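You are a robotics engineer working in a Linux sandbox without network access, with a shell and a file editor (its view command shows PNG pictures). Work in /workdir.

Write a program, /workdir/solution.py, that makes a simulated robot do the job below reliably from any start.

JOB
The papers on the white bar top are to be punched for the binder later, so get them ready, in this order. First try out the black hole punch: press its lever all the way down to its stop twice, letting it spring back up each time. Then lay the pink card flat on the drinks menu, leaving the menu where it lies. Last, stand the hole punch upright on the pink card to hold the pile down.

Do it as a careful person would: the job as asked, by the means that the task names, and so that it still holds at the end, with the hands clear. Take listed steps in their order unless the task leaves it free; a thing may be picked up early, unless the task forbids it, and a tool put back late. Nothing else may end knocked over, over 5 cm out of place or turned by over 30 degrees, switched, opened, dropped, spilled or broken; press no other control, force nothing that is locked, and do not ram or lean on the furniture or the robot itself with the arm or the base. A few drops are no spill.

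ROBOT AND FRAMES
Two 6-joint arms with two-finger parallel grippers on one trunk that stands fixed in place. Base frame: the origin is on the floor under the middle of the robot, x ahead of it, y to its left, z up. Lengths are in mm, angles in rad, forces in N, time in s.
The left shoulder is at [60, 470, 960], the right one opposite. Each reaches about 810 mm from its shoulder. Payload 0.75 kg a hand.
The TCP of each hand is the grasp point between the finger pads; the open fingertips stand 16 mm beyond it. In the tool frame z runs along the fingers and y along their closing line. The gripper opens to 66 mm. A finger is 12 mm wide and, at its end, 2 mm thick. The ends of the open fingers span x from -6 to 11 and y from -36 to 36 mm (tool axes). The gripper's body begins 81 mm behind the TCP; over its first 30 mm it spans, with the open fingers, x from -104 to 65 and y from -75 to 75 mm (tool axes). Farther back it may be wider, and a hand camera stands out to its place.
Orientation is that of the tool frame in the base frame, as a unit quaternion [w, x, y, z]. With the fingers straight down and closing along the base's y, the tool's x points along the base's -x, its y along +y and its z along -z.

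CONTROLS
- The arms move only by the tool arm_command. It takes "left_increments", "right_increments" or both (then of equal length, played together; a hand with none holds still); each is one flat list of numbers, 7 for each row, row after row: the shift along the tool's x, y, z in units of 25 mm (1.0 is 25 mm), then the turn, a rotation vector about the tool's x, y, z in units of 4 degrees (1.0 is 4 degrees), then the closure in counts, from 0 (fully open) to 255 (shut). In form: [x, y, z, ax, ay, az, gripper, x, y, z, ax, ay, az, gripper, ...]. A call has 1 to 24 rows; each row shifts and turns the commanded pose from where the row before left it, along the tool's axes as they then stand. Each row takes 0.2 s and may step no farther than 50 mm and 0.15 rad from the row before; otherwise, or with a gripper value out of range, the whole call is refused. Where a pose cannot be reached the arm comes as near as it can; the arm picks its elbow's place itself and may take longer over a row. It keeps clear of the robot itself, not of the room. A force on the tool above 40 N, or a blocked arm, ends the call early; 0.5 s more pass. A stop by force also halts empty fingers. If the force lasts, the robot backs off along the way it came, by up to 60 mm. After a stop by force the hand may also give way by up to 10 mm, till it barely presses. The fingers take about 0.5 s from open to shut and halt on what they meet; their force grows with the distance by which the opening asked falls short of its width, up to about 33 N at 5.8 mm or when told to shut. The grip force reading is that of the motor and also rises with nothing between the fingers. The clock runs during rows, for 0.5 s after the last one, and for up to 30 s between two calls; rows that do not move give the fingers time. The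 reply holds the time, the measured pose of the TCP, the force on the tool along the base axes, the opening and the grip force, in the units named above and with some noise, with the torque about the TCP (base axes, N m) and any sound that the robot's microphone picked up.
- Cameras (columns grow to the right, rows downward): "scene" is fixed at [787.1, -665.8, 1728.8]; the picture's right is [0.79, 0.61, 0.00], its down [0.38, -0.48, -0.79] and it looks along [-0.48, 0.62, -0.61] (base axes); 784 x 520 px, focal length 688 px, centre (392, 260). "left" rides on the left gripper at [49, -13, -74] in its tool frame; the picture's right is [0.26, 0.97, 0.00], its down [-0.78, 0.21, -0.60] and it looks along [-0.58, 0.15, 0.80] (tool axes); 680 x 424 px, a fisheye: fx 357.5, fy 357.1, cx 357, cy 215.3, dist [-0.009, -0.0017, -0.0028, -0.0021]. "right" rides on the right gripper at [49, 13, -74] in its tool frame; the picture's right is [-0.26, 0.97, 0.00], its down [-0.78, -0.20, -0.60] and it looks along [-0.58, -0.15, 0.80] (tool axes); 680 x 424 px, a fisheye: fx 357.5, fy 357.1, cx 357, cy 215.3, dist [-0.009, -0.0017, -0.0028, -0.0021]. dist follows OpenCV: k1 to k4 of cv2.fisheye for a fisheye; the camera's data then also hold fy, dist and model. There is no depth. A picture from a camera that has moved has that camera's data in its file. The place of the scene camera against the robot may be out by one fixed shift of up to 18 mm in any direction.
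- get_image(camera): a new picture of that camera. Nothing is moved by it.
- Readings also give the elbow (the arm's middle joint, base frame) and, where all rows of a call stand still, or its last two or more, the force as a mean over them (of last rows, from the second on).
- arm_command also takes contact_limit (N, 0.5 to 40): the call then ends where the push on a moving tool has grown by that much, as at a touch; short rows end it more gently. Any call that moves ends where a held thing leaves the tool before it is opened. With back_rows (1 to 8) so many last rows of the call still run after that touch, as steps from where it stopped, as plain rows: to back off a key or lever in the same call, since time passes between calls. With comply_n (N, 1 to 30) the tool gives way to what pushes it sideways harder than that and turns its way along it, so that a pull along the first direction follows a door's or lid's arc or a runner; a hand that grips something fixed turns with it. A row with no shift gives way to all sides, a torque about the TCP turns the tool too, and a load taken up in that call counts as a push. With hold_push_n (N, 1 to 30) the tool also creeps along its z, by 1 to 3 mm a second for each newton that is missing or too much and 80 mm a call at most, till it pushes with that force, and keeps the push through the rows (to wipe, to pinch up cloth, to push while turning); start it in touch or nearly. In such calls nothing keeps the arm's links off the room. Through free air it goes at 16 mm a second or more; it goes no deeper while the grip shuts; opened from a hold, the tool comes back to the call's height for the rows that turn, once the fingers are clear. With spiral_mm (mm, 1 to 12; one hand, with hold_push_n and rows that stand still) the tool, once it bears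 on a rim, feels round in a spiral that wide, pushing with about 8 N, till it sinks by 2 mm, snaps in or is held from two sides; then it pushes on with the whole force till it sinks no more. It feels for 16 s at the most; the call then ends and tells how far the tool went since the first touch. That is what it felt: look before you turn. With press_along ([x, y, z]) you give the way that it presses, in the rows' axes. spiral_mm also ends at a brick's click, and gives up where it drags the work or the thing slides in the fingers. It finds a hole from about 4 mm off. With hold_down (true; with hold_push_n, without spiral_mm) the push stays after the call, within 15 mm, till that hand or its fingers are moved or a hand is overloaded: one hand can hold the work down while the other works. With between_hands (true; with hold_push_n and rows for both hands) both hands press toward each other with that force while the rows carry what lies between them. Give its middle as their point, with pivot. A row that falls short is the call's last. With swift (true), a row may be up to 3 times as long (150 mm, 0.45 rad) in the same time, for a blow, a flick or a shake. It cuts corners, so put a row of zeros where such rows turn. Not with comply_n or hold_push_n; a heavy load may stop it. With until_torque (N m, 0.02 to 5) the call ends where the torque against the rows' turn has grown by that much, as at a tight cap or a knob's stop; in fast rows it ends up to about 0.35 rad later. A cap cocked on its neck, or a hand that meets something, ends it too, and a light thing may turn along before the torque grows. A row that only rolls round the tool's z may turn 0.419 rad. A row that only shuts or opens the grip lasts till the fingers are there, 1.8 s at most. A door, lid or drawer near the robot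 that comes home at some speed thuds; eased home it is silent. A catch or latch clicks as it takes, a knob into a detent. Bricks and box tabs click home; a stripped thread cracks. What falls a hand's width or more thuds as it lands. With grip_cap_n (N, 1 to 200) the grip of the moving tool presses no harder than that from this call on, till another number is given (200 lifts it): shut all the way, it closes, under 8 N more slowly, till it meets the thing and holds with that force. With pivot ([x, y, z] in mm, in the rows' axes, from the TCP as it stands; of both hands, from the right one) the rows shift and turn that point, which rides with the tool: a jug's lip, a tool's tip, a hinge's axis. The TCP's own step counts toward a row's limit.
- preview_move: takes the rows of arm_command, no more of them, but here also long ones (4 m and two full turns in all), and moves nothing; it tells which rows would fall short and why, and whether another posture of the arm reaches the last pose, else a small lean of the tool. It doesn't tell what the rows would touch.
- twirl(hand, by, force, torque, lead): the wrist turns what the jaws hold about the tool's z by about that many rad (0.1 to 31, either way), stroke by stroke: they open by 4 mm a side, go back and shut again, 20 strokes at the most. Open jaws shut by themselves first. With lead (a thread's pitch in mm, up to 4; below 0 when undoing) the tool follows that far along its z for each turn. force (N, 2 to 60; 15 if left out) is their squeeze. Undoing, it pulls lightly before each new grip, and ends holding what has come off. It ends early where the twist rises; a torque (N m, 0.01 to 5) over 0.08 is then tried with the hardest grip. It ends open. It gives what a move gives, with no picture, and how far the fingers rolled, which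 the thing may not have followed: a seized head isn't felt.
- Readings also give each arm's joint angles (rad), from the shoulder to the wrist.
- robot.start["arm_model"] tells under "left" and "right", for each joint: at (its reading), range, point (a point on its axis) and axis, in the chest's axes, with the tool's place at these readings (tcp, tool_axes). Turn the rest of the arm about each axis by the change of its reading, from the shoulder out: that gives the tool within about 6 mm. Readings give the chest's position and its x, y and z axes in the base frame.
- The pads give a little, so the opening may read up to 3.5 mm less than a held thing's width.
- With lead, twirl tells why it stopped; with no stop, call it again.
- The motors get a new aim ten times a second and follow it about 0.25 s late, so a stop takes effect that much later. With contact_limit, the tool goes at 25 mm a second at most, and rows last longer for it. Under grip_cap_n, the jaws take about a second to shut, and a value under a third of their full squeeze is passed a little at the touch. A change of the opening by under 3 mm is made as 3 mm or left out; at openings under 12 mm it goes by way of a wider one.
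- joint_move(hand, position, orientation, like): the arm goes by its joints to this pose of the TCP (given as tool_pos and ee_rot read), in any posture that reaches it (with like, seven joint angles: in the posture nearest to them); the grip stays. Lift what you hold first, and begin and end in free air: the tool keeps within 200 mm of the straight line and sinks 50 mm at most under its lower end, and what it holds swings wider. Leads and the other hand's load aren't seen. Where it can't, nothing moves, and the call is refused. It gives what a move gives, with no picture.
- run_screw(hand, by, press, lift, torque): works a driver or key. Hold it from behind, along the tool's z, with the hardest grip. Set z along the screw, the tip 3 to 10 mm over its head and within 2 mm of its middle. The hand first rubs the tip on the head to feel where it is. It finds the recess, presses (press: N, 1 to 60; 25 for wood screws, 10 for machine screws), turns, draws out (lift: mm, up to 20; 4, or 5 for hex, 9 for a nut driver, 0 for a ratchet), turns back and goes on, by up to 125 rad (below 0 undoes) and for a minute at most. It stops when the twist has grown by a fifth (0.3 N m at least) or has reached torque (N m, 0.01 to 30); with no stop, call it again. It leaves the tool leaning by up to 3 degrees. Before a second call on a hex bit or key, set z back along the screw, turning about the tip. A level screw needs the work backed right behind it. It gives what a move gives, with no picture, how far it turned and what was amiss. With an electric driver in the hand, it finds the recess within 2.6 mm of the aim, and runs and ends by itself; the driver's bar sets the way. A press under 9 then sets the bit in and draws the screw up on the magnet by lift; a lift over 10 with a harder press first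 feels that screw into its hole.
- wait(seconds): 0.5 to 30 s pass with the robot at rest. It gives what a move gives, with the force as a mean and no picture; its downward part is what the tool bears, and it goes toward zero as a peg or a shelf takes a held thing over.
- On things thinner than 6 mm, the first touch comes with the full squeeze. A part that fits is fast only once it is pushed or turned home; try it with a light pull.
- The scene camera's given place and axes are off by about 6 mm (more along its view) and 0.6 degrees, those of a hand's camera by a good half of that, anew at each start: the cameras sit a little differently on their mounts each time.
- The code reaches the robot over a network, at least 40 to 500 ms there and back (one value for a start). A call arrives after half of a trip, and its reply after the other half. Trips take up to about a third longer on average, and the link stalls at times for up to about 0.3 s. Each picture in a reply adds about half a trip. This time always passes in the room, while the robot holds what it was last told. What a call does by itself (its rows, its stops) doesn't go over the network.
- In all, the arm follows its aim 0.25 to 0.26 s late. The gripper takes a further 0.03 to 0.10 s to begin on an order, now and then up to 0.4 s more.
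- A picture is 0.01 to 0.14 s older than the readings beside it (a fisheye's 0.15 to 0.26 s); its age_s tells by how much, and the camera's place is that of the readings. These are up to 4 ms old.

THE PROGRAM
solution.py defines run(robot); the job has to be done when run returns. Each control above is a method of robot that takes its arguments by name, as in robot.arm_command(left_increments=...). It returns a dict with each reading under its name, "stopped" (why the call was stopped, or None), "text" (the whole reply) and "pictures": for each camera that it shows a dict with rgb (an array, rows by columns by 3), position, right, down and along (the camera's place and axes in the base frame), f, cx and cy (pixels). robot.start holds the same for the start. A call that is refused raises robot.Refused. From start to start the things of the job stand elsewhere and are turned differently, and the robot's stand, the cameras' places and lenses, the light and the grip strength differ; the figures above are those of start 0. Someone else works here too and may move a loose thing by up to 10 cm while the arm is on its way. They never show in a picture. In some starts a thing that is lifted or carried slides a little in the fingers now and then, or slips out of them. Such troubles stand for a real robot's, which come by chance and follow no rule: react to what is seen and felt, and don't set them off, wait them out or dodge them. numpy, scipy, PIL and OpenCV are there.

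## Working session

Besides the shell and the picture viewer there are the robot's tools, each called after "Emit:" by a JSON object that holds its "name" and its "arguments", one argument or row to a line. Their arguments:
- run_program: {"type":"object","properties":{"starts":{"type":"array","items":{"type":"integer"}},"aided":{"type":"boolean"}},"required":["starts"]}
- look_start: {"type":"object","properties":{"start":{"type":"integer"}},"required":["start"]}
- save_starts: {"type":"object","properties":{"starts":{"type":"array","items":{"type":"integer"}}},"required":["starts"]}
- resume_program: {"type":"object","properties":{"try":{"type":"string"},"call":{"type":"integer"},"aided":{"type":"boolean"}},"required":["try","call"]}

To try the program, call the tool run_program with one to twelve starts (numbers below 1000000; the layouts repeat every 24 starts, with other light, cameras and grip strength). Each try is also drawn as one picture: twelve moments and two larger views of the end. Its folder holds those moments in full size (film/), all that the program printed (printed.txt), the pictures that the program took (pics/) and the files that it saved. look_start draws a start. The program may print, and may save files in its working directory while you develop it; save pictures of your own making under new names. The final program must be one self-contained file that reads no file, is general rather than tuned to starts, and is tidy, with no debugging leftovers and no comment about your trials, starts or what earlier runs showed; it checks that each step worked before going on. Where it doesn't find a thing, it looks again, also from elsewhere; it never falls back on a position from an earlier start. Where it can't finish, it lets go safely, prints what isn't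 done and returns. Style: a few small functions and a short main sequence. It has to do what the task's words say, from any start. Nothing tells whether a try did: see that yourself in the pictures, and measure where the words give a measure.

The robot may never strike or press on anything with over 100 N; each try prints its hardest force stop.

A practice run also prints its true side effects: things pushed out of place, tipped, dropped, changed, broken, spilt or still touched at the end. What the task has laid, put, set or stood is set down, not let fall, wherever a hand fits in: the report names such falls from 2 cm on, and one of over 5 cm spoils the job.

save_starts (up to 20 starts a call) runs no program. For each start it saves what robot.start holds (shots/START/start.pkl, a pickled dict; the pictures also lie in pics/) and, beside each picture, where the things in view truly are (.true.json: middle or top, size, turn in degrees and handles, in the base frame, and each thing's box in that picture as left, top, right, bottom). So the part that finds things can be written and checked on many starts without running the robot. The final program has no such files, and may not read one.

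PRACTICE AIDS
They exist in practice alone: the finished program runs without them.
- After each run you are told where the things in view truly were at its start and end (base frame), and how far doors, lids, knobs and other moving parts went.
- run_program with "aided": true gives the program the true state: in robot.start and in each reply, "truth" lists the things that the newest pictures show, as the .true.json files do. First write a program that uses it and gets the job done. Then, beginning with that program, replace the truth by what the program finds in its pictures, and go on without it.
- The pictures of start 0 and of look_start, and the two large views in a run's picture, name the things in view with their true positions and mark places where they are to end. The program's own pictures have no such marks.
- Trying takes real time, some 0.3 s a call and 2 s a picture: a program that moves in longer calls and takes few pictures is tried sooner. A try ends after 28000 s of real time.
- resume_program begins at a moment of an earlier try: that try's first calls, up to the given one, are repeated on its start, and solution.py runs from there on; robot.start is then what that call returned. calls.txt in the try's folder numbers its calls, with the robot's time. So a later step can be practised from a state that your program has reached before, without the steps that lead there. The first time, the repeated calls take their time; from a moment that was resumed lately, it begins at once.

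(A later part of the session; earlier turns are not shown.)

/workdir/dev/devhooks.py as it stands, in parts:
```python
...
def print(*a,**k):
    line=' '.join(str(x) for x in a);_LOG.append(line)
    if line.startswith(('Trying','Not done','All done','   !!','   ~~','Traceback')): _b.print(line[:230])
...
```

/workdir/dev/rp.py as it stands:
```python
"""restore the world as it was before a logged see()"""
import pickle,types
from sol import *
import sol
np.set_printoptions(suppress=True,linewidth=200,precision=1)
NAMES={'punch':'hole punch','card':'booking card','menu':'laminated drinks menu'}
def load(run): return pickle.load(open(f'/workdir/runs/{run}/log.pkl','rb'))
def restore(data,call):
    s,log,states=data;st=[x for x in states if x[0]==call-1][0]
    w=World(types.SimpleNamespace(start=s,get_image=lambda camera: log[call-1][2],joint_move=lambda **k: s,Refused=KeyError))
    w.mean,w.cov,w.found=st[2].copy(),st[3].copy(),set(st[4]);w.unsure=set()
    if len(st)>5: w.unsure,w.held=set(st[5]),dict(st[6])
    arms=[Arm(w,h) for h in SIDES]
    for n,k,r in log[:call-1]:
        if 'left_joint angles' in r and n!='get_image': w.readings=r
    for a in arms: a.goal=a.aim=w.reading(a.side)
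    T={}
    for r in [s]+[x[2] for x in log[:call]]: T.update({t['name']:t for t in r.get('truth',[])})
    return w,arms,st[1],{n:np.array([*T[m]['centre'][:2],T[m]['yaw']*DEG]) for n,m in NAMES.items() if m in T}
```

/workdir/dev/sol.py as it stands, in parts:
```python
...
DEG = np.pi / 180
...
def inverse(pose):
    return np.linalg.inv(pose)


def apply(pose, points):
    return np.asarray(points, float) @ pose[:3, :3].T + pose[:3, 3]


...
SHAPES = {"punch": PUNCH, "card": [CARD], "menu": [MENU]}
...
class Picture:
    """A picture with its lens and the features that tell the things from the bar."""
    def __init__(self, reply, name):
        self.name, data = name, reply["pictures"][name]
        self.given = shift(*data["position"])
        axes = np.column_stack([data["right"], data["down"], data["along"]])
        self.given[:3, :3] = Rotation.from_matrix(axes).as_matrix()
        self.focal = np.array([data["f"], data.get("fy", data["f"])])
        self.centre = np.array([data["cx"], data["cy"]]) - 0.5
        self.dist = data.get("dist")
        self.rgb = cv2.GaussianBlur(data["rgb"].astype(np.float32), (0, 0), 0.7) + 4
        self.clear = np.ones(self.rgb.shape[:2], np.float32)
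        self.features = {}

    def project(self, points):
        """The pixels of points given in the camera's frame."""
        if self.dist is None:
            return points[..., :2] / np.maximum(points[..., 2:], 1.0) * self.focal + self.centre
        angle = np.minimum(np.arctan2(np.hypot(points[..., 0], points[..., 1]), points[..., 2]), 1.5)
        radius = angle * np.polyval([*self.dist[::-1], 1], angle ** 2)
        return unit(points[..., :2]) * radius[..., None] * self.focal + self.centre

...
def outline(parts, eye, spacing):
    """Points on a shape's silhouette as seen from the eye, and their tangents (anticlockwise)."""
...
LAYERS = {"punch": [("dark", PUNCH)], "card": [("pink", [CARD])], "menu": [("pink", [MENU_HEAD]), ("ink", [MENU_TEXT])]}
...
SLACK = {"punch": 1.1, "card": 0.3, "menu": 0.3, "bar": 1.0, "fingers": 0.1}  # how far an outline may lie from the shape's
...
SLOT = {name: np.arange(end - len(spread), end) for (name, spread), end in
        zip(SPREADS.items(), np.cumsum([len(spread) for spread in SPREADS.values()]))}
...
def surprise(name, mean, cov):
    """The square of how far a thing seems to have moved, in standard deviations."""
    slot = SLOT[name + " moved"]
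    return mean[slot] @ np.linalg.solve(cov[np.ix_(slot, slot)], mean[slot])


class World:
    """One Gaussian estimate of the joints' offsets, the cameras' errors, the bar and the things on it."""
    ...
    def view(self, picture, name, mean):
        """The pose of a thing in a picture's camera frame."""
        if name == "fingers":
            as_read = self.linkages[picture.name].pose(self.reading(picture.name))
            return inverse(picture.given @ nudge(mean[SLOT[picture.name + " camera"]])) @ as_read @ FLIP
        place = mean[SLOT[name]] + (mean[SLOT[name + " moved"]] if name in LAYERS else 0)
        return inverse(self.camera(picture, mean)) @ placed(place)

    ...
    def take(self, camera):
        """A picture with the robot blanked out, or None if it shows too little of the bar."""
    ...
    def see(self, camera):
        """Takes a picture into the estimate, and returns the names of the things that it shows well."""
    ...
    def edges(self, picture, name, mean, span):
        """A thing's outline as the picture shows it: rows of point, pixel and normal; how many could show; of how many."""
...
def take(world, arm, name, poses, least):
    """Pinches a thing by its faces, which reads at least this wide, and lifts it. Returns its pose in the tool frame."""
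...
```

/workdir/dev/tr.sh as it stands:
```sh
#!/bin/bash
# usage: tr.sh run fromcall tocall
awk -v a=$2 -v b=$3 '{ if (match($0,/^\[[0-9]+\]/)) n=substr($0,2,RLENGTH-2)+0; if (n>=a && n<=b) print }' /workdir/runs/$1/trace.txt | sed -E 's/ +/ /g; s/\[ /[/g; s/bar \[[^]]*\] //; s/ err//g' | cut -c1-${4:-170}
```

```bash
cd /workdir/dev; export OMP_NUM_THREADS=1; cat > moves.py <<'E'
import sys,pickle,numpy as np
for run in sys.argv[1:]:
    s,log,_=pickle.load(open(f'/workdir/runs/{run}/log.pkl','rb'));last={}
    print(run)
    for i,r in enumerate([s]+[x[2] for x in log]):
        for t in r.get('truth',[]):
            if 'yaw' in t and 'lever' not in t['name']:
                v=np.array([*t['centre'],t['yaw']])
                if t['name'] in last and np.abs(v-last[t['name']][1]).max()>1.1: print(f"  {t['name'][-10:]:10} calls {last[t['name']][0]}-{i}",last[t['name']][1].round(),'->',v.round())
                last[t['name']]=i,v
E
python3 moves.py 010_start10 010_start18 010_start0 010_start9
cat > fitdbg.py <<'E'
import sys
from rp import *
run=sys.argv[1];data=load(run)
_fit=World.fit
def fit(w,p,name,g,sp):
    f=_fit(w,p,name,g,sp)
    if name in LAYERS: print('    ',name,'share %.2f cover %.2f'%(f.share,f.cover),'moved',f.mean[SLOT[name+' moved']]/[1,1,DEG],'surprise %.0f'%surprise(name,f.mean,f.cov))
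    return f
World.fit=fit
for c in map(int,sys.argv[2:]):
    w,arms,cam,T=restore(data,c);print(c,cam,'unsure',w.unsure);print('  ->',w.see(cam))
E
python3 fitdbg.py 010_start18 27 28 30 31 33 36 47 48; ls ../runs/010_start18/pics | head -30
```

```text
010_start10
  tall glass calls 15-15 [ 746. -510. 1110.  180.] -> [ 826. -450. 1110.  180.]
  tall glass calls 15-16 [ 826. -450. 1110.  180.] -> [ 746. -510. 1110.  180.]
  tall glass calls 16-16 [ 746. -510. 1110.  180.] -> [ 826. -450. 1110.  180.]
  tall glass calls 16-17 [ 826. -450. 1110.  180.] -> [ 746. -510. 1110.  180.]
  tall glass calls 17-17 [ 746. -510. 1110.  180.] -> [ 826. -450. 1110.  180.]
  tall glass calls 17-18 [ 826. -450. 1110.  180.] -> [ 746. -510. 1110.  180.]
  tall glass calls 18-18 [ 746. -510. 1110.  180.] -> [ 826. -450. 1110.  180.]
  tall glass calls 18-19 [ 826. -450. 1110.  180.] -> [ 746. -510. 1110.  180.]
  tall glass calls 19-19 [ 746. -510. 1110.  180.] -> [ 826. -450. 1110.  180.]
  tall glass calls 19-20 [ 826. -450. 1110.  180.] -> [ 746. -510. 1110.  180.]
  tall glass calls 20-20 [ 746. -510. 1110.  180.] -> [ 826. -450. 1110.  180.]
  tall glass calls 20-21 [ 826. -450. 1110.  180.] -> [ 746. -510. 1110.  180.]
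  tall glass calls 21-21 [ 746. -510. 1110.  180.] -> [ 826. -450. 1110.  180.]
  tall glass calls 21-22 [ 826. -450. 1110.  180.] -> [ 746. -510. 1110.  180.]
  tall glass calls 22-22 [ 746. -510. 1110.  180.] -> [ 826. -450. 1110.  180.]
  tall glass calls 22-23 [ 826. -450. 1110.  180.] -> [ 746. -510. 1110.  180.]
  tall glass calls 57-57 [ 746. -510. 1110.  180.] -> [ 826. -450. 1110.  180.]
  tall glass calls 57-57 [ 826. -450. 1110.  180.] -> [ 806. -590. 1110.  180.]
  tall glass calls 57-58 [ 806. -590. 1110.  180.] -> [ 746. -510. 1110.  180.]
  tall glass calls 58-58 [ 746. -510. 1110.  180.] -> [ 826. -450. 1110.  180.]
  tall glass calls 58-58 [ 826. -450. 1110.  180.] -> [ 806. -590. 1110.  180.]
  tall glass calls 58-59 [ 806. -590. 1110.  180.] -> [ 746. -510. 1110.  180.]
  tall glass calls 59-59 [ 746. -510. 1110.  180.] -> [ 826. -450. 1110.  180.]
  tall glass calls 59-59 [ 826. -450. 1110.  180.] -> [ 806. -590. 1110.  180.]
  tall glass calls 59-60 [ 806. -590. 1110.  180.] -> [ 746. -510. 1110.  180.]
  tall glass calls 60-60 [ 746. -510. 1110.  180.] -> [ 826. -450. 1110.  180.]
  tall glass calls 60-60 [ 826. -450. 1110.  180.] -> [ 806. -590. 1110.  180.]
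  tall glass calls 60-61 [ 806. -590. 1110.  180.] -> [ 746. -510. 1110.  180.]
  tall glass calls 61-61 [ 746. -510. 1110.  180.] -> [ 826. -450. 1110.  180.]
  tall glass calls 61-61 [ 826. -450. 1110.  180.] -> [ 806. -590. 1110.  180.]
  oking card calls 61-62 [ 514. -340. 1036.  117.] -> [ 379. -340. 1036.  118.]
  tall glass calls 61-62 [ 806. -590. 1110.  180.] -> [ 746. -510. 1110.  180.]
  oking card calls 71-72 [ 380. -339. 1036.  118.] -> [ 360. -340. 1036.  119.]
  oking card calls 83-84 [ 360. -340. 1036.  119.] -> [ 360. -340. 1040.  119.]
  oking card calls 84-85 [ 360. -340. 1040.  119.] -> [ 365. -343. 1083.  117.]
  oking card calls 85-86 [ 365. -343. 1083.  117.] -> [ 534. -172. 1084.  141.]
  tall glass calls 86-86 [ 746. -510. 1110.  180.] -> [ 826. -450. 1110.  180.]
  oking card calls 86-87 [ 534. -172. 1084.  141.] -> [ 579. -127. 1084.  148.]
  tall glass calls 87-87 [ 826. -450. 1110.  180.] -> [ 746. -510. 1110.  180.]
  oking card calls 87-88 [ 579. -127. 1084.  148.] -> [ 577. -123. 1080.  148.]
  tall glass calls 87-88 [ 746. -510. 1110.  180.] -> [ 826. -450. 1110.  180.]
  tall glass calls 88-88 [ 826. -450. 1110.  180.] -> [ 746. -510. 1110.  180.]
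  tall glass calls 88-89 [ 746. -510. 1110.  180.] -> [ 826. -450. 1110.  180.]
  tall glass calls 89-89 [ 826. -450. 1110.  180.] -> [ 746. -510. 1110.  180.]
  oking card calls 89-90 [ 577. -123. 1079.  148.] -> [ 576. -123. 1067.  148.]
  tall glass calls 89-90 [ 746. -510. 1110.  180.] -> [ 826. -450. 1110.  180.]
  tall glass calls 90-90 [ 826. -450. 1110.  180.] -> [ 746. -510. 1110.  180.]
  oking card calls 90-91 [ 576. -123. 1067.  148.] -> [ 574. -123. 1060.  152.]
  tall glass calls 90-91 [ 746. -510. 1110.  180.] -> [ 826. -450. 1110.  180.]
  tall glass calls 91-91 [ 826. -450. 1110.  180.] -> [ 746. -510. 1110.  180.]
  oking card calls 91-92 [ 574. -123. 1060.  152.] -> [ 575. -124. 1048.  151.]
  tall glass calls 91-92 [ 746. -510. 1110.  180.] -> [ 826. -450. 1110.  180.]
  tall glass calls 92-92 [ 826. -450. 1110.  180.] -> [ 746. -510. 1110.  180.]
  oking card calls 92-93 [ 575. -124. 1048.  151.] -> [ 565. -123. 1037.  148.]
  rinks menu calls 92-93 [ 557. -125. 1035.   91.] -> [ 547. -127. 1036.   91.]
  tall glass calls 96-96 [ 746. -510. 1110.  180.] -> [ 826. -450. 1110.  180.]
  tall glass calls 96-96 [ 826. -450. 1110.  180.] -> [ 806. -590. 1110.  180.]
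  tall glass calls 96-97 [ 806. -590. 1110.  180.] -> [ 746. -510. 1110.  180.]
  hole punch calls 111-112 [ 533.  209. 1055.   -2.] -> [ 531.  205. 1078.   -4.]
  hole punch calls 112-113 [ 531.  205. 1078.   -4.] -> [ 531.  205. 1084.   -4.]
  hole punch calls 113-114 [ 531.  205. 1084.   -4.] -> [ 531.  206. 1087.   -4.]
  hole punch calls 114-115 [ 531.  206. 1087.   -4.] -> [ 564.  -56. 1083.  -82.]
  hole punch calls 115-116 [ 564.  -56. 1083.  -82.] -> [ 559. -113. 1080. -100.]
  hole punch calls 116-117 [ 559. -113. 1080. -100.] -> [ 559. -116. 1084. -101.]
  oking card calls 118-119 [ 565. -123. 1037.  148.] -> [ 565. -123. 1040.  148.]
  hole punch calls 118-119 [ 559. -117. 1085. -101.] -> [ 560. -117. 1068. -100.]
  oking card calls 119-120 [ 565. -123. 1040.  148.] -> [ 564. -122. 1037.  148.]
  hole punch calls 119-120 [ 560. -117. 1068. -100.] -> [ 560. -116. 1071. -101.]
  oking card calls 120-121 [ 564. -122. 1037.  148.] -> [ 566. -124. 1039.  148.]
  hole punch calls 120-121 [ 560. -116. 1071. -101.] -> [ 563. -117. 1065. -100.]
  oking card calls 121-122 [ 566. -124. 1039.  148.] -> [ 565. -129. 1037.  150.]
  hole punch calls 121-122 [ 563. -117. 1065. -100.] -> [ 562. -119. 1057.  -97.]
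  tall glass calls 130-130 [ 746. -510. 1110.  180.] -> [ 826. -450. 1110.  180.]
  tall glass calls 130-131 [ 826. -450. 1110.  180.] -> [ 746. -510. 1110.  180.]
  tall glass calls 131-131 [ 746. -510. 1110.  180.] -> [ 826. -450. 1110.  180.]
010_start18
  tall glass calls 15-15 [ 740. -344. 1110.  180.] -> [ 820. -284. 1110.  180.]
  tall glass calls 15-16 [ 820. -284. 1110.  180.] -> [ 740. -344. 1110.  180.]
  tall glass calls 16-16 [ 740. -344. 1110.  180.] -> [ 820. -284. 1110.  180.]
  tall glass calls 16-17 [ 820. -284. 1110.  180.] -> [ 740. -344. 1110.  180.]
  tall glass calls 17-17 [ 740. -344. 1110.  180.] -> [ 820. -284. 1110.  180.]
  tall glass calls 17-18 [ 820. -284. 1110.  180.] -> [ 740. -344. 1110.  180.]
  tall glass calls 18-18 [ 740. -344. 1110.  180.] -> [ 820. -284. 1110.  180.]
  tall glass calls 18-19 [ 820. -284. 1110.  180.] -> [ 740. -344. 1110.  180.]
  tall glass calls 19-19 [ 740. -344. 1110.  180.] -> [ 820. -284. 1110.  180.]
  tall glass calls 19-20 [ 820. -284. 1110.  180.] -> [ 740. -344. 1110.  180.]
  tall glass calls 20-20 [ 740. -344. 1110.  180.] -> [ 820. -284. 1110.  180.]
  tall glass calls 20-21 [ 820. -284. 1110.  180.] -> [ 740. -344. 1110.  180.]
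  tall glass calls 21-21 [ 740. -344. 1110.  180.] -> [ 820. -284. 1110.  180.]
  tall glass calls 21-22 [ 820. -284. 1110.  180.] -> [ 740. -344. 1110.  180.]
  tall glass calls 22-22 [ 740. -344. 1110.  180.] -> [ 820. -284. 1110.  180.]
  tall glass calls 22-23 [ 820. -284. 1110.  180.] -> [ 740. -344. 1110.  180.]
  tall glass calls 23-23 [ 740. -344. 1110.  180.] -> [ 800. -424. 1110.  180.]
  tall glass calls 23-23 [ 800. -424. 1110.  180.] -> [ 820. -284. 1110.  180.]
  tall glass calls 23-78 [ 820. -284. 1110.  180.] -> [ 740. -344. 1110.  180.]
  tall glass calls 78-78 [ 740. -344. 1110.  180.] -> [ 820. -284. 1110.  180.]
  tall glass calls 78-78 [ 820. -284. 1110.  180.] -> [ 800. -424. 1110.  180.]
  tall glass calls 78-79 [ 800. -424. 1110.  180.] -> [ 740. -344. 1110.  180.]
  tall glass calls 79-79 [ 740. -344. 1110.  180.] -> [ 820. -284. 1110.  180.]
  tall glass calls 79-79 [ 820. -284. 1110.  180.] -> [ 800. -424. 1110.  180.]
  tall glass calls 79-80 [ 800. -424. 1110.  180.] -> [ 740. -344. 1110.  180.]
  tall glass calls 80-80 [ 740. -344. 1110.  180.] -> [ 820. -284. 1110.  180.]
  tall glass calls 80-80 [ 820. -284. 1110.  180.] -> [ 800. -424. 1110.  180.]
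  tall glass calls 80-81 [ 800. -424. 1110.  180.] -> [ 740. -344. 1110.  180.]
  tall glass calls 81-81 [ 740. -344. 1110.  180.] -> [ 820. -284. 1110.  180.]
  tall glass calls 81-81 [ 820. -284. 1110.  180.] -> [ 800. -424. 1110.  180.]
  tall glass calls 81-82 [ 800. -424. 1110.  180.] -> [ 740. -344. 1110.  180.]
  tall glass calls 82-82 [ 740. -344. 1110.  180.] -> [ 820. -284. 1110.  180.]
  tall glass calls 82-82 [ 820. -284. 1110.  180.] -> [ 800. -424. 1110.  180.]
  tall glass calls 82-83 [ 800. -424. 1110.  180.] -> [ 740. -344. 1110.  180.]
  tall glass calls 83-83 [ 740. -344. 1110.  180.] -> [ 820. -284. 1110.  180.]
  tall glass calls 83-83 [ 820. -284. 1110.  180.] -> [ 800. -424. 1110.  180.]
  oking card calls 83-84 [ 516. -125. 1036. -140.] -> [ 444. -127. 1036. -140.]
  tall glass calls 83-84 [ 800. -424. 1110.  180.] -> [ 740. -344. 1110.  180.]
  tall glass calls 84-84 [ 740. -344. 1110.  180.] -> [ 820. -284. 1110.  180.]
  tall glass calls 84-85 [ 820. -284. 1110.  180.] -> [ 740. -344. 1110.  180.]
  tall glass calls 85-85 [ 740. -344. 1110.  180.] -> [ 820. -284. 1110.  180.]
  tall glass calls 85-86 [ 820. -284. 1110.  180.] -> [ 740. -344. 1110.  180.]
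  tall glass calls 86-86 [ 740. -344. 1110.  180.] -> [ 820. -284. 1110.  180.]
  tall glass calls 86-87 [ 820. -284. 1110.  180.] -> [ 740. -344. 1110.  180.]
  tall glass calls 87-87 [ 740. -344. 1110.  180.] -> [ 820. -284. 1110.  180.]
  tall glass calls 87-88 [ 820. -284. 1110.  180.] -> [ 740. -344. 1110.  180.]
  tall glass calls 88-88 [ 740. -344. 1110.  180.] -> [ 820. -284. 1110.  180.]
  tall glass calls 88-89 [ 820. -284. 1110.  180.] -> [ 740. -344. 1110.  180.]
  tall glass calls 89-89 [ 740. -344. 1110.  180.] -> [ 820. -284. 1110.  180.]
  tall glass calls 89-90 [ 820. -284. 1110.  180.] -> [ 740. -344. 1110.  180.]
  tall glass calls 90-90 [ 740. -344. 1110.  180.] -> [ 820. -284. 1110.  180.]
  tall glass calls 90-91 [ 820. -284. 1110.  180.] -> [ 740. -344. 1110.  180.]
  tall glass calls 91-91 [ 740. -344. 1110.  180.] -> [ 820. -284. 1110.  180.]
  tall glass calls 91-92 [ 820. -284. 1110.  180.] -> [ 740. -344. 1110.  180.]
  tall glass calls 92-92 [ 740. -344. 1110.  180.] -> [ 820. -284. 1110.  180.]
  oking card calls 92-93 [ 444. -127. 1036. -140.] -> [ 423. -127. 1036. -140.]
  tall glass calls 92-93 [ 820. -284. 1110.  180.] -> [ 740. -344. 1110.  180.]
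  tall glass calls 93-93 [ 740. -344. 1110.  180.] -> [ 820. -284. 1110.  180.]
  tall glass calls 93-94 [ 820. -284. 1110.  180.] -> [ 740. -344. 1110.  180.]
  tall glass calls 96-96 [ 740. -344. 1110.  180.] -> [ 820. -284. 1110.  180.]
  tall glass calls 96-97 [ 820. -284. 1110.  180.] -> [ 740. -344. 1110.  180.]
  tall glass calls 97-97 [ 740. -344. 1110.  180.] -> [ 820. -284. 1110.  180.]
  tall glass calls 97-98 [ 820. -284. 1110.  180.] -> [ 740. -344. 1110.  180.]
  tall glass calls 98-98 [ 740. -344. 1110.  180.] -> [ 820. -284. 1110.  180.]
  tall glass calls 98-99 [ 820. -284. 1110.  180.] -> [ 740. -344. 1110.  180.]
  tall glass calls 99-99 [ 740. -344. 1110.  180.] -> [ 820. -284. 1110.  180.]
  tall glass calls 99-100 [ 820. -284. 1110.  180.] -> [ 740. -344. 1110.  180.]
  tall glass calls 100-100 [ 740. -344. 1110.  180.] -> [ 820. -284. 1110.  180.]
  tall glass calls 100-101 [ 820. -284. 1110.  180.] -> [ 740. -344. 1110.  180.]
  tall glass calls 101-101 [ 740. -344. 1110.  180.] -> [ 820. -284. 1110.  180.]
  oking card calls 101-102 [ 423. -127. 1036. -140.] -> [ 419. -127. 1036. -140.]
  tall glass calls 101-102 [ 820. -284. 1110.  180.] -> [ 740. -344. 1110.  180.]
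  tall glass calls 102-102 [ 740. -344. 1110.  180.] -> [ 820. -284. 1110.  180.]
  tall glass calls 102-103 [ 820. -284. 1110.  180.] -> [ 740. -344. 1110.  180.]
  oking card calls 113-114 [ 419. -127. 1036. -140.] -> [ 419. -127. 1038. -139.]
  oking card calls 114-115 [ 419. -127. 1038. -139.] -> [ 424. -126. 1080. -138.]
  oking card calls 115-116 [ 424. -126. 1080. -138.] -> [ 562.   70. 1076. -103.]
  tall glass calls 115-116 [ 740. -344. 1110.  180.] -> [ 820. -284. 1110.  180.]
  tall glass calls 116-116 [ 820. -284. 1110.  180.] -> [ 740. -344. 1110.  180.]
  oking card calls 116-117 [ 562.   70. 1076. -103.] -> [ 574.   87. 1076. -100.]
  tall glass calls 116-117 [ 740. -344. 1110.  180.] -> [ 820. -284. 1110.  180.]
  tall glass calls 117-117 [ 820. -284. 1110.  180.] -> [ 740. -344. 1110.  180.]
  oking card calls 117-118 [ 574.   87. 1076. -100.] -> [ 574.   89. 1080. -100.]
  tall glass calls 117-118 [ 740. -344. 1110.  180.] -> [ 820. -284. 1110.  180.]
  tall glass calls 118-118 [ 820. -284. 1110.  180.] -> [ 740. -344. 1110.  180.]
  tall glass calls 118-119 [ 740. -344. 1110.  180.] -> [ 820. -284. 1110.  180.]
  tall glass calls 119-119 [ 820. -284. 1110.  180.] -> [ 740. -344. 1110.  180.]
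  oking card calls 119-120 [ 574.   90. 1080. -100.] -> [ 575.   89. 1065. -100.]
  rinks menu calls 119-120 [ 582.   83. 1036. -103.] -> [ 584.   83. 1036. -103.]
  tall glass calls 119-120 [ 740. -344. 1110.  180.] -> [ 820. -284. 1110.  180.]
  tall glass calls 120-120 [ 820. -284. 1110.  180.] -> [ 740. -344. 1110.  180.]
  oking card calls 120-121 [ 575.   89. 1065. -100.] -> [ 574.   87. 1057. -101.]
  tall glass calls 120-121 [ 740. -344. 1110.  180.] -> [ 820. -284. 1110.  180.]
  tall glass calls 121-121 [ 820. -284. 1110.  180.] -> [ 740. -344. 1110.  180.]
  oking card calls 121-122 [ 574.   87. 1057. -101.] -> [ 570.   84. 1042. -103.]
  tall glass calls 121-122 [ 740. -344. 1110.  180.] -> [ 820. -284. 1110.  180.]
  tall glass calls 122-122 [ 820. -284. 1110.  180.] -> [ 740. -344. 1110.  180.]
  oking card calls 122-123 [ 570.   84. 1042. -103.] -> [ 567.   80. 1037. -103.]
  rinks menu calls 122-123 [ 584.   83. 1035. -103.] -> [ 580.   79. 1036. -103.]
  tall glass calls 123-123 [ 740. -344. 1110.  180.] -> [ 820. -284. 1110.  180.]
  tall glass calls 123-124 [ 820. -284. 1110.  180.] -> [ 740. -344. 1110.  180.]
  tall glass calls 124-124 [ 740. -344. 1110.  180.] -> [ 800. -424. 1110.  180.]
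  hole punch calls 137-138 [ 436.  255. 1054.  -44.] -> [ 437.  253. 1081.  -44.]
  hole punch calls 138-139 [ 437.  253. 1081.  -44.] -> [ 434.  253. 1084.  -44.]
  hole punch calls 139-140 [ 434.  253. 1084.  -44.] -> [ 569.   81. 1086.  -84.]
  hole punch calls 140-141 [ 569.   81. 1086.  -84.] -> [ 571.   79. 1089.  -85.]
  hole punch calls 142-143 [ 571.   79. 1089.  -85.] -> [ 571.   80. 1057.  -85.]
010_start0
  tall glass calls 59-59 [ 735. -510. 1110.  180.] -> [ 815. -450. 1110.  180.]
  tall glass calls 59-60 [ 815. -450. 1110.  180.] -> [ 735. -510. 1110.  180.]
  tall glass calls 60-60 [ 735. -510. 1110.  180.] -> [ 815. -450. 1110.  180.]
  tall glass calls 60-61 [ 815. -450. 1110.  180.] -> [ 735. -510. 1110.  180.]
  tall glass calls 61-61 [ 735. -510. 1110.  180.] -> [ 815. -450. 1110.  180.]
  tall glass calls 61-62 [ 815. -450. 1110.  180.] -> [ 735. -510. 1110.  180.]
  tall glass calls 62-62 [ 735. -510. 1110.  180.] -> [ 815. -450. 1110.  180.]
  tall glass calls 62-63 [ 815. -450. 1110.  180.] -> [ 735. -510. 1110.  180.]
  tall glass calls 63-63 [ 735. -510. 1110.  180.] -> [ 815. -450. 1110.  180.]
  tall glass calls 63-64 [ 815. -450. 1110.  180.] -> [ 735. -510. 1110.  180.]
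  tall glass calls 64-64 [ 735. -510. 1110.  180.] -> [ 815. -450. 1110.  180.]
  tall glass calls 64-65 [ 815. -450. 1110.  180.] -> [ 735. -510. 1110.  180.]
  tall glass calls 65-65 [ 735. -510. 1110.  180.] -> [ 815. -450. 1110.  180.]
  tall glass calls 65-66 [ 815. -450. 1110.  180.] -> [ 735. -510. 1110.  180.]
  tall glass calls 66-66 [ 735. -510. 1110.  180.] -> [ 815. -450. 1110.  180.]
  oking card calls 66-67 [ 458. -283. 1036.  -68.] -> [ 379. -283. 1036.  -68.]
  tall glass calls 66-67 [ 815. -450. 1110.  180.] -> [ 735. -510. 1110.  180.]
  oking card calls 74-75 [ 380. -282. 1036.  -68.] -> [ 355. -284. 1036.  -67.]
  oking card calls 84-85 [ 355. -284. 1036.  -67.] -> [ 355. -284. 1039.  -67.]
  oking card calls 85-86 [ 355. -284. 1039.  -67.] -> [ 362. -286. 1081.  -71.]
  oking card calls 86-87 [ 362. -286. 1081.  -71.] -> [ 533. -102. 1081.  -34.]
  oking card calls 88-89 [ 534. -102. 1081.  -34.] -> [ 533. -102. 1067.  -34.]
  oking card calls 89-90 [ 533. -102. 1067.  -34.] -> [ 531. -101. 1058.  -27.]
  oking card calls 90-91 [ 531. -101. 1058.  -27.] -> [ 529.  -95. 1037.  -37.]
  tall glass calls 95-95 [ 735. -510. 1110.  180.] -> [ 815. -450. 1110.  180.]
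  hole punch calls 104-105 [ 527.  128. 1054. -122.] -> [ 527.  127. 1074. -122.]
  hole punch calls 105-106 [ 527.  127. 1074. -122.] -> [ 516.  132. 1079. -122.]
  hole punch calls 106-107 [ 516.  132. 1079. -122.] -> [ 528.  124. 1088. -125.]
  hole punch calls 107-108 [ 528.  124. 1088. -125.] -> [ 528.  -99. 1095. -140.]
  hole punch calls 108-109 [ 528.  -99. 1095. -140.] -> [ 532.  -98. 1092. -140.]
  hole punch calls 110-111 [ 532.  -99. 1092. -140.] -> [ 532. -100. 1058. -140.]
  tall glass calls 95-121 [ 815. -450. 1110.  180.] -> [ 735. -510. 1110.  180.]
  tall glass calls 121-121 [ 735. -510. 1110.  180.] -> [ 815. -450. 1110.  180.]
  tall glass calls 121-124 [ 815. -450. 1110.  180.] -> [ 735. -510. 1110.  180.]
  tall glass calls 124-124 [ 735. -510. 1110.  180.] -> [ 815. -450. 1110.  180.]
010_start9
  tall glass calls 15-15 [ 690. -417. 1110.  180.] -> [ 770. -357. 1110.  180.]
  tall glass calls 15-16 [ 770. -357. 1110.  180.] -> [ 690. -417. 1110.  180.]
  tall glass calls 16-16 [ 690. -417. 1110.  180.] -> [ 770. -357. 1110.  180.]
  tall glass calls 16-17 [ 770. -357. 1110.  180.] -> [ 690. -417. 1110.  180.]
  tall glass calls 17-17 [ 690. -417. 1110.  180.] -> [ 770. -357. 1110.  180.]
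  tall glass calls 17-17 [ 770. -357. 1110.  180.] -> [ 750. -497. 1110.  180.]
  tall glass calls 17-18 [ 750. -497. 1110.  180.] -> [ 690. -417. 1110.  180.]
  tall glass calls 18-18 [ 690. -417. 1110.  180.] -> [ 770. -357. 1110.  180.]
  tall glass calls 18-18 [ 770. -357. 1110.  180.] -> [ 750. -497. 1110.  180.]
  tall glass calls 18-19 [ 750. -497. 1110.  180.] -> [ 690. -417. 1110.  180.]
  tall glass calls 19-19 [ 690. -417. 1110.  180.] -> [ 770. -357. 1110.  180.]
  tall glass calls 19-19 [ 770. -357. 1110.  180.] -> [ 750. -497. 1110.  180.]
  tall glass calls 19-20 [ 750. -497. 1110.  180.] -> [ 690. -417. 1110.  180.]
  tall glass calls 20-20 [ 690. -417. 1110.  180.] -> [ 770. -357. 1110.  180.]
  tall glass calls 20-20 [ 770. -357. 1110.  180.] -> [ 750. -497. 1110.  180.]
  tall glass calls 20-21 [ 750. -497. 1110.  180.] -> [ 690. -417. 1110.  180.]
  tall glass calls 21-21 [ 690. -417. 1110.  180.] -> [ 770. -357. 1110.  180.]
  tall glass calls 21-21 [ 770. -357. 1110.  180.] -> [ 750. -497. 1110.  180.]
  tall glass calls 21-22 [ 750. -497. 1110.  180.] -> [ 690. -417. 1110.  180.]
  tall glass calls 22-22 [ 690. -417. 1110.  180.] -> [ 770. -357. 1110.  180.]
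  tall glass calls 22-23 [ 770. -357. 1110.  180.] -> [ 690. -417. 1110.  180.]
  tall glass calls 23-23 [ 690. -417. 1110.  180.] -> [ 770. -357. 1110.  180.]
  tall glass calls 23-24 [ 770. -357. 1110.  180.] -> [ 690. -417. 1110.  180.]
  tall glass calls 24-24 [ 690. -417. 1110.  180.] -> [ 750. -497. 1110.  180.]
  tall glass calls 24-24 [ 750. -497. 1110.  180.] -> [ 770. -357. 1110.  180.]
  tall glass calls 24-25 [ 770. -357. 1110.  180.] -> [ 690. -417. 1110.  180.]
  tall glass calls 66-66 [ 690. -417. 1110.  180.] -> [ 770. -357. 1110.  180.]
  tall glass calls 66-66 [ 770. -357. 1110.  180.] -> [ 750. -497. 1110.  180.]
  tall glass calls 66-67 [ 750. -497. 1110.  180.] -> [ 690. -417. 1110.  180.]
  tall glass calls 67-67 [ 690. -417. 1110.  180.] -> [ 770. -357. 1110.  180.]
  tall glass calls 67-67 [ 770. -357. 1110.  180.] -> [ 750. -497. 1110.  180.]
  tall glass calls 67-68 [ 750. -497. 1110.  180.] -> [ 690. -417. 1110.  180.]
  tall glass calls 68-68 [ 690. -417. 1110.  180.] -> [ 770. -357. 1110.  180.]
  tall glass calls 68-68 [ 770. -357. 1110.  180.] -> [ 750. -497. 1110.  180.]
  tall glass calls 68-69 [ 750. -497. 1110.  180.] -> [ 690. -417. 1110.  180.]
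  tall glass calls 69-69 [ 690. -417. 1110.  180.] -> [ 770. -357. 1110.  180.]
  tall glass calls 69-69 [ 770. -357. 1110.  180.] -> [ 750. -497. 1110.  180.]
  tall glass calls 69-70 [ 750. -497. 1110.  180.] -> [ 690. -417. 1110.  180.]
  tall glass calls 70-70 [ 690. -417. 1110.  180.] -> [ 770. -357. 1110.  180.]
  tall glass calls 70-70 [ 770. -357. 1110.  180.] -> [ 750. -497. 1110.  180.]
  oking card calls 70-71 [ 449. -313. 1036.  -30.] -> [ 387. -315. 1036.  -30.]
  tall glass calls 70-71 [ 750. -497. 1110.  180.] -> [ 690. -417. 1110.  180.]
  tall glass calls 71-71 [ 690. -417. 1110.  180.] -> [ 770. -357. 1110.  180.]
  tall glass calls 71-71 [ 770. -357. 1110.  180.] -> [ 750. -497. 1110.  180.]
  tall glass calls 71-72 [ 750. -497. 1110.  180.] -> [ 690. -417. 1110.  180.]
  tall glass calls 72-72 [ 690. -417. 1110.  180.] -> [ 770. -357. 1110.  180.]
  tall glass calls 72-72 [ 770. -357. 1110.  180.] -> [ 750. -497. 1110.  180.]
  tall glass calls 72-73 [ 750. -497. 1110.  180.] -> [ 690. -417. 1110.  180.]
  tall glass calls 73-73 [ 690. -417. 1110.  180.] -> [ 770. -357. 1110.  180.]
  tall glass calls 73-73 [ 770. -357. 1110.  180.] -> [ 750. -497. 1110.  180.]
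  tall glass calls 73-74 [ 750. -497. 1110.  180.] -> [ 690. -417. 1110.  180.]
  tall glass calls 74-74 [ 690. -417. 1110.  180.] -> [ 770. -357. 1110.  180.]
  tall glass calls 74-74 [ 770. -357. 1110.  180.] -> [ 750. -497. 1110.  180.]
  tall glass calls 74-75 [ 750. -497. 1110.  180.] -> [ 690. -417. 1110.  180.]
  tall glass calls 75-75 [ 690. -417. 1110.  180.] -> [ 770. -357. 1110.  180.]
  tall glass calls 75-75 [ 770. -357. 1110.  180.] -> [ 750. -497. 1110.  180.]
  tall glass calls 75-76 [ 750. -497. 1110.  180.] -> [ 690. -417. 1110.  180.]
  tall glass calls 76-76 [ 690. -417. 1110.  180.] -> [ 770. -357. 1110.  180.]
  tall glass calls 76-76 [ 770. -357. 1110.  180.] -> [ 750. -497. 1110.  180.]
  tall glass calls 76-77 [ 750. -497. 1110.  180.] -> [ 690. -417. 1110.  180.]
  tall glass calls 77-77 [ 690. -417. 1110.  180.] -> [ 770. -357. 1110.  180.]
  tall glass calls 77-77 [ 770. -357. 1110.  180.] -> [ 750. -497. 1110.  180.]
  tall glass calls 77-78 [ 750. -497. 1110.  180.] -> [ 690. -417. 1110.  180.]
  tall glass calls 78-78 [ 690. -417. 1110.  180.] -> [ 770. -357. 1110.  180.]
  tall glass calls 78-78 [ 770. -357. 1110.  180.] -> [ 750. -497. 1110.  180.]
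  tall glass calls 78-79 [ 750. -497. 1110.  180.] -> [ 690. -417. 1110.  180.]
  tall glass calls 79-79 [ 690. -417. 1110.  180.] -> [ 770. -357. 1110.  180.]
  tall glass calls 79-79 [ 770. -357. 1110.  180.] -> [ 750. -497. 1110.  180.]
  tall glass calls 79-80 [ 750. -497. 1110.  180.] -> [ 690. -417. 1110.  180.]
  tall glass calls 80-80 [ 690. -417. 1110.  180.] -> [ 770. -357. 1110.  180.]
  tall glass calls 80-80 [ 770. -357. 1110.  180.] -> [ 750. -497. 1110.  180.]
  tall glass calls 80-81 [ 750. -497. 1110.  180.] -> [ 690. -417. 1110.  180.]
  tall glass calls 81-81 [ 690. -417. 1110.  180.] -> [ 770. -357. 1110.  180.]
  tall glass calls 81-81 [ 770. -357. 1110.  180.] -> [ 750. -497. 1110.  180.]
  oking card calls 81-82 [ 388. -315. 1036.  -30.] -> [ 371. -317. 1036.  -30.]
  tall glass calls 81-82 [ 750. -497. 1110.  180.] -> [ 690. -417. 1110.  180.]
  tall glass calls 82-82 [ 690. -417. 1110.  180.] -> [ 770. -357. 1110.  180.]
  tall glass calls 82-82 [ 770. -357. 1110.  180.] -> [ 750. -497. 1110.  180.]
  tall glass calls 82-83 [ 750. -497. 1110.  180.] -> [ 690. -417. 1110.  180.]
  tall glass calls 83-83 [ 690. -417. 1110.  180.] -> [ 770. -357. 1110.  180.]
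  tall glass calls 83-83 [ 770. -357. 1110.  180.] -> [ 750. -497. 1110.  180.]
  tall glass calls 83-84 [ 750. -497. 1110.  180.] -> [ 690. -417. 1110.  180.]
  tall glass calls 84-84 [ 690. -417. 1110.  180.] -> [ 770. -357. 1110.  180.]
  tall glass calls 84-84 [ 770. -357. 1110.  180.] -> [ 750. -497. 1110.  180.]
  tall glass calls 84-85 [ 750. -497. 1110.  180.] -> [ 690. -417. 1110.  180.]
  tall glass calls 85-85 [ 690. -417. 1110.  180.] -> [ 770. -357. 1110.  180.]
  tall glass calls 85-85 [ 770. -357. 1110.  180.] -> [ 750. -497. 1110.  180.]
  tall glass calls 85-86 [ 750. -497. 1110.  180.] -> [ 690. -417. 1110.  180.]
  oking card calls 92-93 [ 371. -317. 1036.  -30.] -> [ 371. -317. 1040.  -30.]
  oking card calls 93-94 [ 371. -317. 1040.  -30.] -> [ 377. -319. 1080.  -33.]
  tall glass calls 94-94 [ 690. -417. 1110.  180.] -> [ 770. -357. 1110.  180.]
  oking card calls 94-95 [ 377. -319. 1080.  -33.] -> [ 501. -116. 1077.  -17.]
  tall glass calls 94-95 [ 770. -357. 1110.  180.] -> [ 690. -417. 1110.  180.]
  tall glass calls 95-95 [ 690. -417. 1110.  180.] -> [ 770. -357. 1110.  180.]
  oking card calls 95-96 [ 501. -116. 1077.  -17.] -> [ 517.  -90. 1076.  -15.]
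  tall glass calls 95-96 [ 770. -357. 1110.  180.] -> [ 690. -417. 1110.  180.]
  tall glass calls 96-96 [ 690. -417. 1110.  180.] -> [ 770. -357. 1110.  180.]
  oking card calls 96-97 [ 517.  -90. 1076.  -15.] -> [ 517.  -88. 1079.  -15.]
  tall glass calls 96-97 [ 770. -357. 1110.  180.] -> [ 690. -417. 1110.  180.]
  tall glass calls 97-97 [ 690. -417. 1110.  180.] -> [ 770. -357. 1110.  180.]
  tall glass calls 97-98 [ 770. -357. 1110.  180.] -> [ 690. -417. 1110.  180.]
  tall glass calls 98-98 [ 690. -417. 1110.  180.] -> [ 770. -357. 1110.  180.]
  oking card calls 98-99 [ 517.  -87. 1080.  -15.] -> [ 517.  -88. 1067.  -15.]
  tall glass calls 98-99 [ 770. -357. 1110.  180.] -> [ 690. -417. 1110.  180.]
  tall glass calls 99-99 [ 690. -417. 1110.  180.] -> [ 770. -357. 1110.  180.]
  oking card calls 99-100 [ 517.  -88. 1067.  -15.] -> [ 515.  -88. 1060.  -14.]
  tall glass calls 99-100 [ 770. -357. 1110.  180.] -> [ 690. -417. 1110.  180.]
  tall glass calls 100-100 [ 690. -417. 1110.  180.] -> [ 770. -357. 1110.  180.]
  oking card calls 100-101 [ 515.  -88. 1060.  -14.] -> [ 511.  -89. 1042.  -12.]
  tall glass calls 100-101 [ 770. -357. 1110.  180.] -> [ 690. -417. 1110.  180.]
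  tall glass calls 101-101 [ 690. -417. 1110.  180.] -> [ 770. -357. 1110.  180.]
  oking card calls 101-102 [ 511.  -89. 1042.  -12.] -> [ 512.  -89. 1037.  -12.]
  tall glass calls 101-102 [ 770. -357. 1110.  180.] -> [ 690. -417. 1110.  180.]
  tall glass calls 102-102 [ 690. -417. 1110.  180.] -> [ 770. -357. 1110.  180.]
  tall glass calls 102-103 [ 770. -357. 1110.  180.] -> [ 690. -417. 1110.  180.]
  tall glass calls 103-103 [ 690. -417. 1110.  180.] -> [ 770. -357. 1110.  180.]
  tall glass calls 103-104 [ 770. -357. 1110.  180.] -> [ 690. -417. 1110.  180.]
  tall glass calls 104-104 [ 690. -417. 1110.  180.] -> [ 770. -357. 1110.  180.]
  tall glass calls 104-105 [ 770. -357. 1110.  180.] -> [ 690. -417. 1110.  180.]
  tall glass calls 105-105 [ 690. -417. 1110.  180.] -> [ 750. -497. 1110.  180.]
  tall glass calls 105-105 [ 750. -497. 1110.  180.] -> [ 770. -357. 1110.  180.]
  tall glass calls 105-106 [ 770. -357. 1110.  180.] -> [ 690. -417. 1110.  180.]
  hole punch calls 113-114 [ 586.  164. 1054.   74.] -> [ 562.   86. 1054.   61.]
  hole punch calls 124-125 [ 562.   86. 1054.   61.] -> [ 597.  131. 1054.   28.]
  hole punch calls 135-136 [ 597.  131. 1054.   28.] -> [ 613.   74. 1054.   -4.]
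27 left unsure set()
  -> set()
28 scene unsure set()
     card share 1.00 cover 1.00 moved [ 0.   0.1 -0.5] surprise 0
     menu share 0.99 cover 1.76 moved [-0.2  0.  -0. ] surprise 0
  -> {'menu', 'card'}
30 left unsure set()
     punch share 0.50 cover 0.76 moved [ 1.3 -0.1 -2. ] surprise 2
     punch share 0.25 cover 0.80 moved [ -8.5   0.1 -86.2] surprise 2494
     punch share 0.53 cover 0.73 moved [ 4.4  2.7 94.9] surprise 5177
     punch share 0.57 cover 0.69 moved [ -5.1   1.4 179.1] surprise 15582
     punch share 0.11 cover 0.88 moved [ -0.8  -4.2 -42.5] surprise 629
     menu share 1.00 cover 0.89 moved [ 0.   0.8 -0. ] surprise 0
  -> {'menu'}
31 scene unsure set()
     card share 1.00 cover 1.00 moved [-0.   0.1 -0.5] surprise 0
     menu share 0.99 cover 1.91 moved [-0.1  0.   0. ] surprise 0
  -> {'menu', 'card'}
33 left unsure set()
     punch share 0.27 cover 0.73 moved [-16.5  -8.2 -75.8] surprise 1664
     punch share 0.14 cover 0.62 moved [-32.1 -10.7 -16.2] surprise 138
     menu share 0.99 cover 0.85 moved [ 1.4  0.  -0.5] surprise 1
  -> {'menu'}
36 left unsure set()
  -> set()
47 left unsure {'punch'}
  -> set()
48 scene unsure {'punch'}
     card share 1.00 cover 1.00 moved [ 0.   0.1 -0.3] surprise 0
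     menu share 1.00 cover 1.74 moved [-0.2  0.  -0. ] surprise 0
  -> {'menu', 'card'}
000_left.json
000_left.png
000_right.json
000_right.png
000_scene.json
000_scene.png
003_scene.json
003_scene.png
006_left.json
006_left.png
009_left.json
009_left.png
011_left.json
011_left.png
015_left.json
015_left.png
021_right.json
021_right.png
023_right.json
023_right.png
026_right.json
026_right.png
029_right.json
029_right.png
036_left.json
036_left.png
037_scene.json
037_scene.png
040_left.json
040_left.png
```

```bash
cd /workdir/dev; export OMP_NUM_THREADS=1; sed -i "s/and 'lever' not in t\['name'\]/and 'lever' not in t['name'] and 'glass' not in t['name'] and (not os.environ.get('N') or os.environ['N'] in t['name'])/; s/^import sys,/import os,sys,/" moves.py
cat > shot.py <<'E'
import sys
from rp import *
run=sys.argv[1];data=load(run);ims=[]
for c in map(int,sys.argv[2:]):
    w,arms,cam,T=restore(data,c);p=w.take(cam) or Picture(data[1][c-1][2],cam)
    im=data[1][c-1][2]['pictures'][cam]['rgb'][...,::-1].copy()
    im[p.clear<0.5]=(im[p.clear<0.5]*0.8+[50,0,0]).clip(0,255)
    for n in ('punch','card','menu'):
        if n in w.found and n not in w.held:
            v=w.view(p,n,w.mean);pts,_=outline(SHAPES[n],inverse(v)[:3,3],5)
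            for u in p.project(apply(v,pts)): cv2.circle(im,tuple(int(round(x)) for x in u),1,(0,255,0),-1)
    cv2.putText(im,f'{c} {cam}',(5,20),0,0.7,(0,255,255),2);ims.append(cv2.resize(im,(680,424)) if cam!='scene' else im[60:484,52:732])
while len(ims)%2: ims.append(0*ims[0])
cv2.imwrite('/tmp/shot.png',np.vstack([np.hstack(ims[i:i+2]) for i in range(0,len(ims),2)]))
E
python3 shot.py 010_start18 27 28 30 33
```

```text
(no output)
```

View /tmp/shot.png

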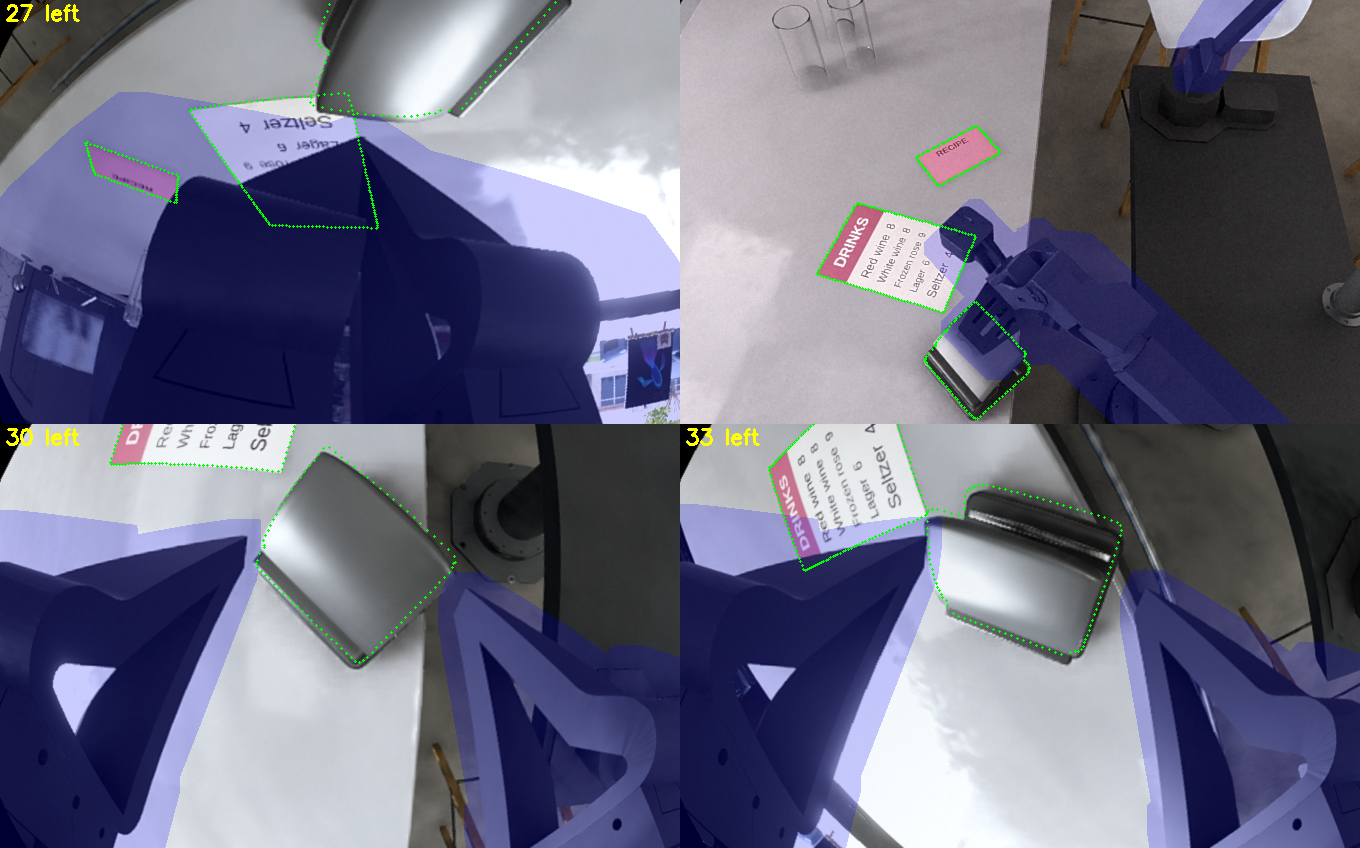

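```bash
cd /workdir/dev; export OMP_NUM_THREADS=1; cat > fitshow.py <<'E'
import sys
from rp import *
run=sys.argv[1];data=load(run);ims=[];name=sys.argv[2]
for c in map(int,sys.argv[3:]):
    w,arms,cam,T=restore(data,c);p=w.take(cam)
    im=cv2.resize(data[1][c-1][2]['pictures'][cam]['rgb'][...,::-1],None,fx=2,fy=2)
    f=w.fit(p,name,w.mean,(15,9));print(c,f.share,f.cover,f.mean[SLOT[name+' moved']]/[1,1,DEG],f.mean[SLOT['jitter']])
    v=w.view(p,name,f.mean);pts,_=outline(SHAPES[name],inverse(v)[:3,3],3);px=p.project(apply(v,pts))
    noise = 1.5 * np.hypot(1, SLACK[name] * p.focal[0] / np.linalg.norm(v[:3, 3]))
    for u in px: cv2.circle(im,tuple(int(round(2*x+.5)) for x in u),1,(0,255,0),-1)
    for r in w.edges(p,name,f.mean,2*noise)[0]: cv2.circle(im,tuple(int(round(2*x+.5)) for x in r[3:5]),2,(0,0,255),-1)
    c0=np.clip((2*px.mean(0)).astype(int)-[300,280],0,[im.shape[1]-600,im.shape[0]-560]);ims.append(im[c0[1]:c0[1]+560,c0[0]:c0[0]+600])
cv2.imwrite('/tmp/shot.png',np.hstack(ims))
E
python3 fitshow.py 010_start18 punch 30 33; dev=1; ./tr.sh 010_start18 0 22 130 | grep see
```

```text
30 0.4466767469418799 0.7536231884057971 [ 2.  -0.4 -4.4] [ 0.  -0.   0.3 -0.  -0.  -0. ]
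33 0.6476404165379072 0.696969696969697 [ 0.3  5.4 -2. ] [ 0.1 -0.2  0.3  0.   0.  -0. ]
[3] t=2 see s cmp punch [6.4 5.4 1.7] card [8.9 10.9 -0.2] menu [8.6 9.6 0.4] lev 1035.5
[5] t=9 see l elm punch [-10.3 -3.9 1.9] card [-7.3 1.2 0. ] menu [-8.1 0.6 0.6] lev 1035.0
[7] t=15 see l c punch [-10.2 -0.4 1.6] card [-8.7 4.7 -0.2] menu [-8.6 3.5 0.3] lev 1034.8
[9] t=18 see l m punch [-9.2 -0.8 1.6] card [-7.7 4. -0.3] menu [-7.6 3. 0.3] lev 1034.8
[12] t=27 see l cem punch [-9.2 -1.8 1.6] card [-7.7 3.6 -0.3] menu [-7.6 2.1 0.3] lev 1034.7
[16] t=43 see r punch [-9.2 -1.8 1.6] card [-7.7 3.6 -0.3] menu [-7.6 2.1 0.3] lev 1034.7
[18] t=46 see r cr punch [-7.8 -3.3 1.8] card [-5.2 2.1 0.1] menu [-5.7 1. 0.5] lev 1034.3
[20] t=51 see r c punch [-6.9 -2.7 1.9] card [-3.3 2.8 0.3] menu [-4.4 2. 0.6] lev 1034.3
[22] t=57 see r em punch [-6.7 -2.2 2. ] card [-2.7 3. 0.6] menu [-4. 2.6 0.7] lev 1034.2
```

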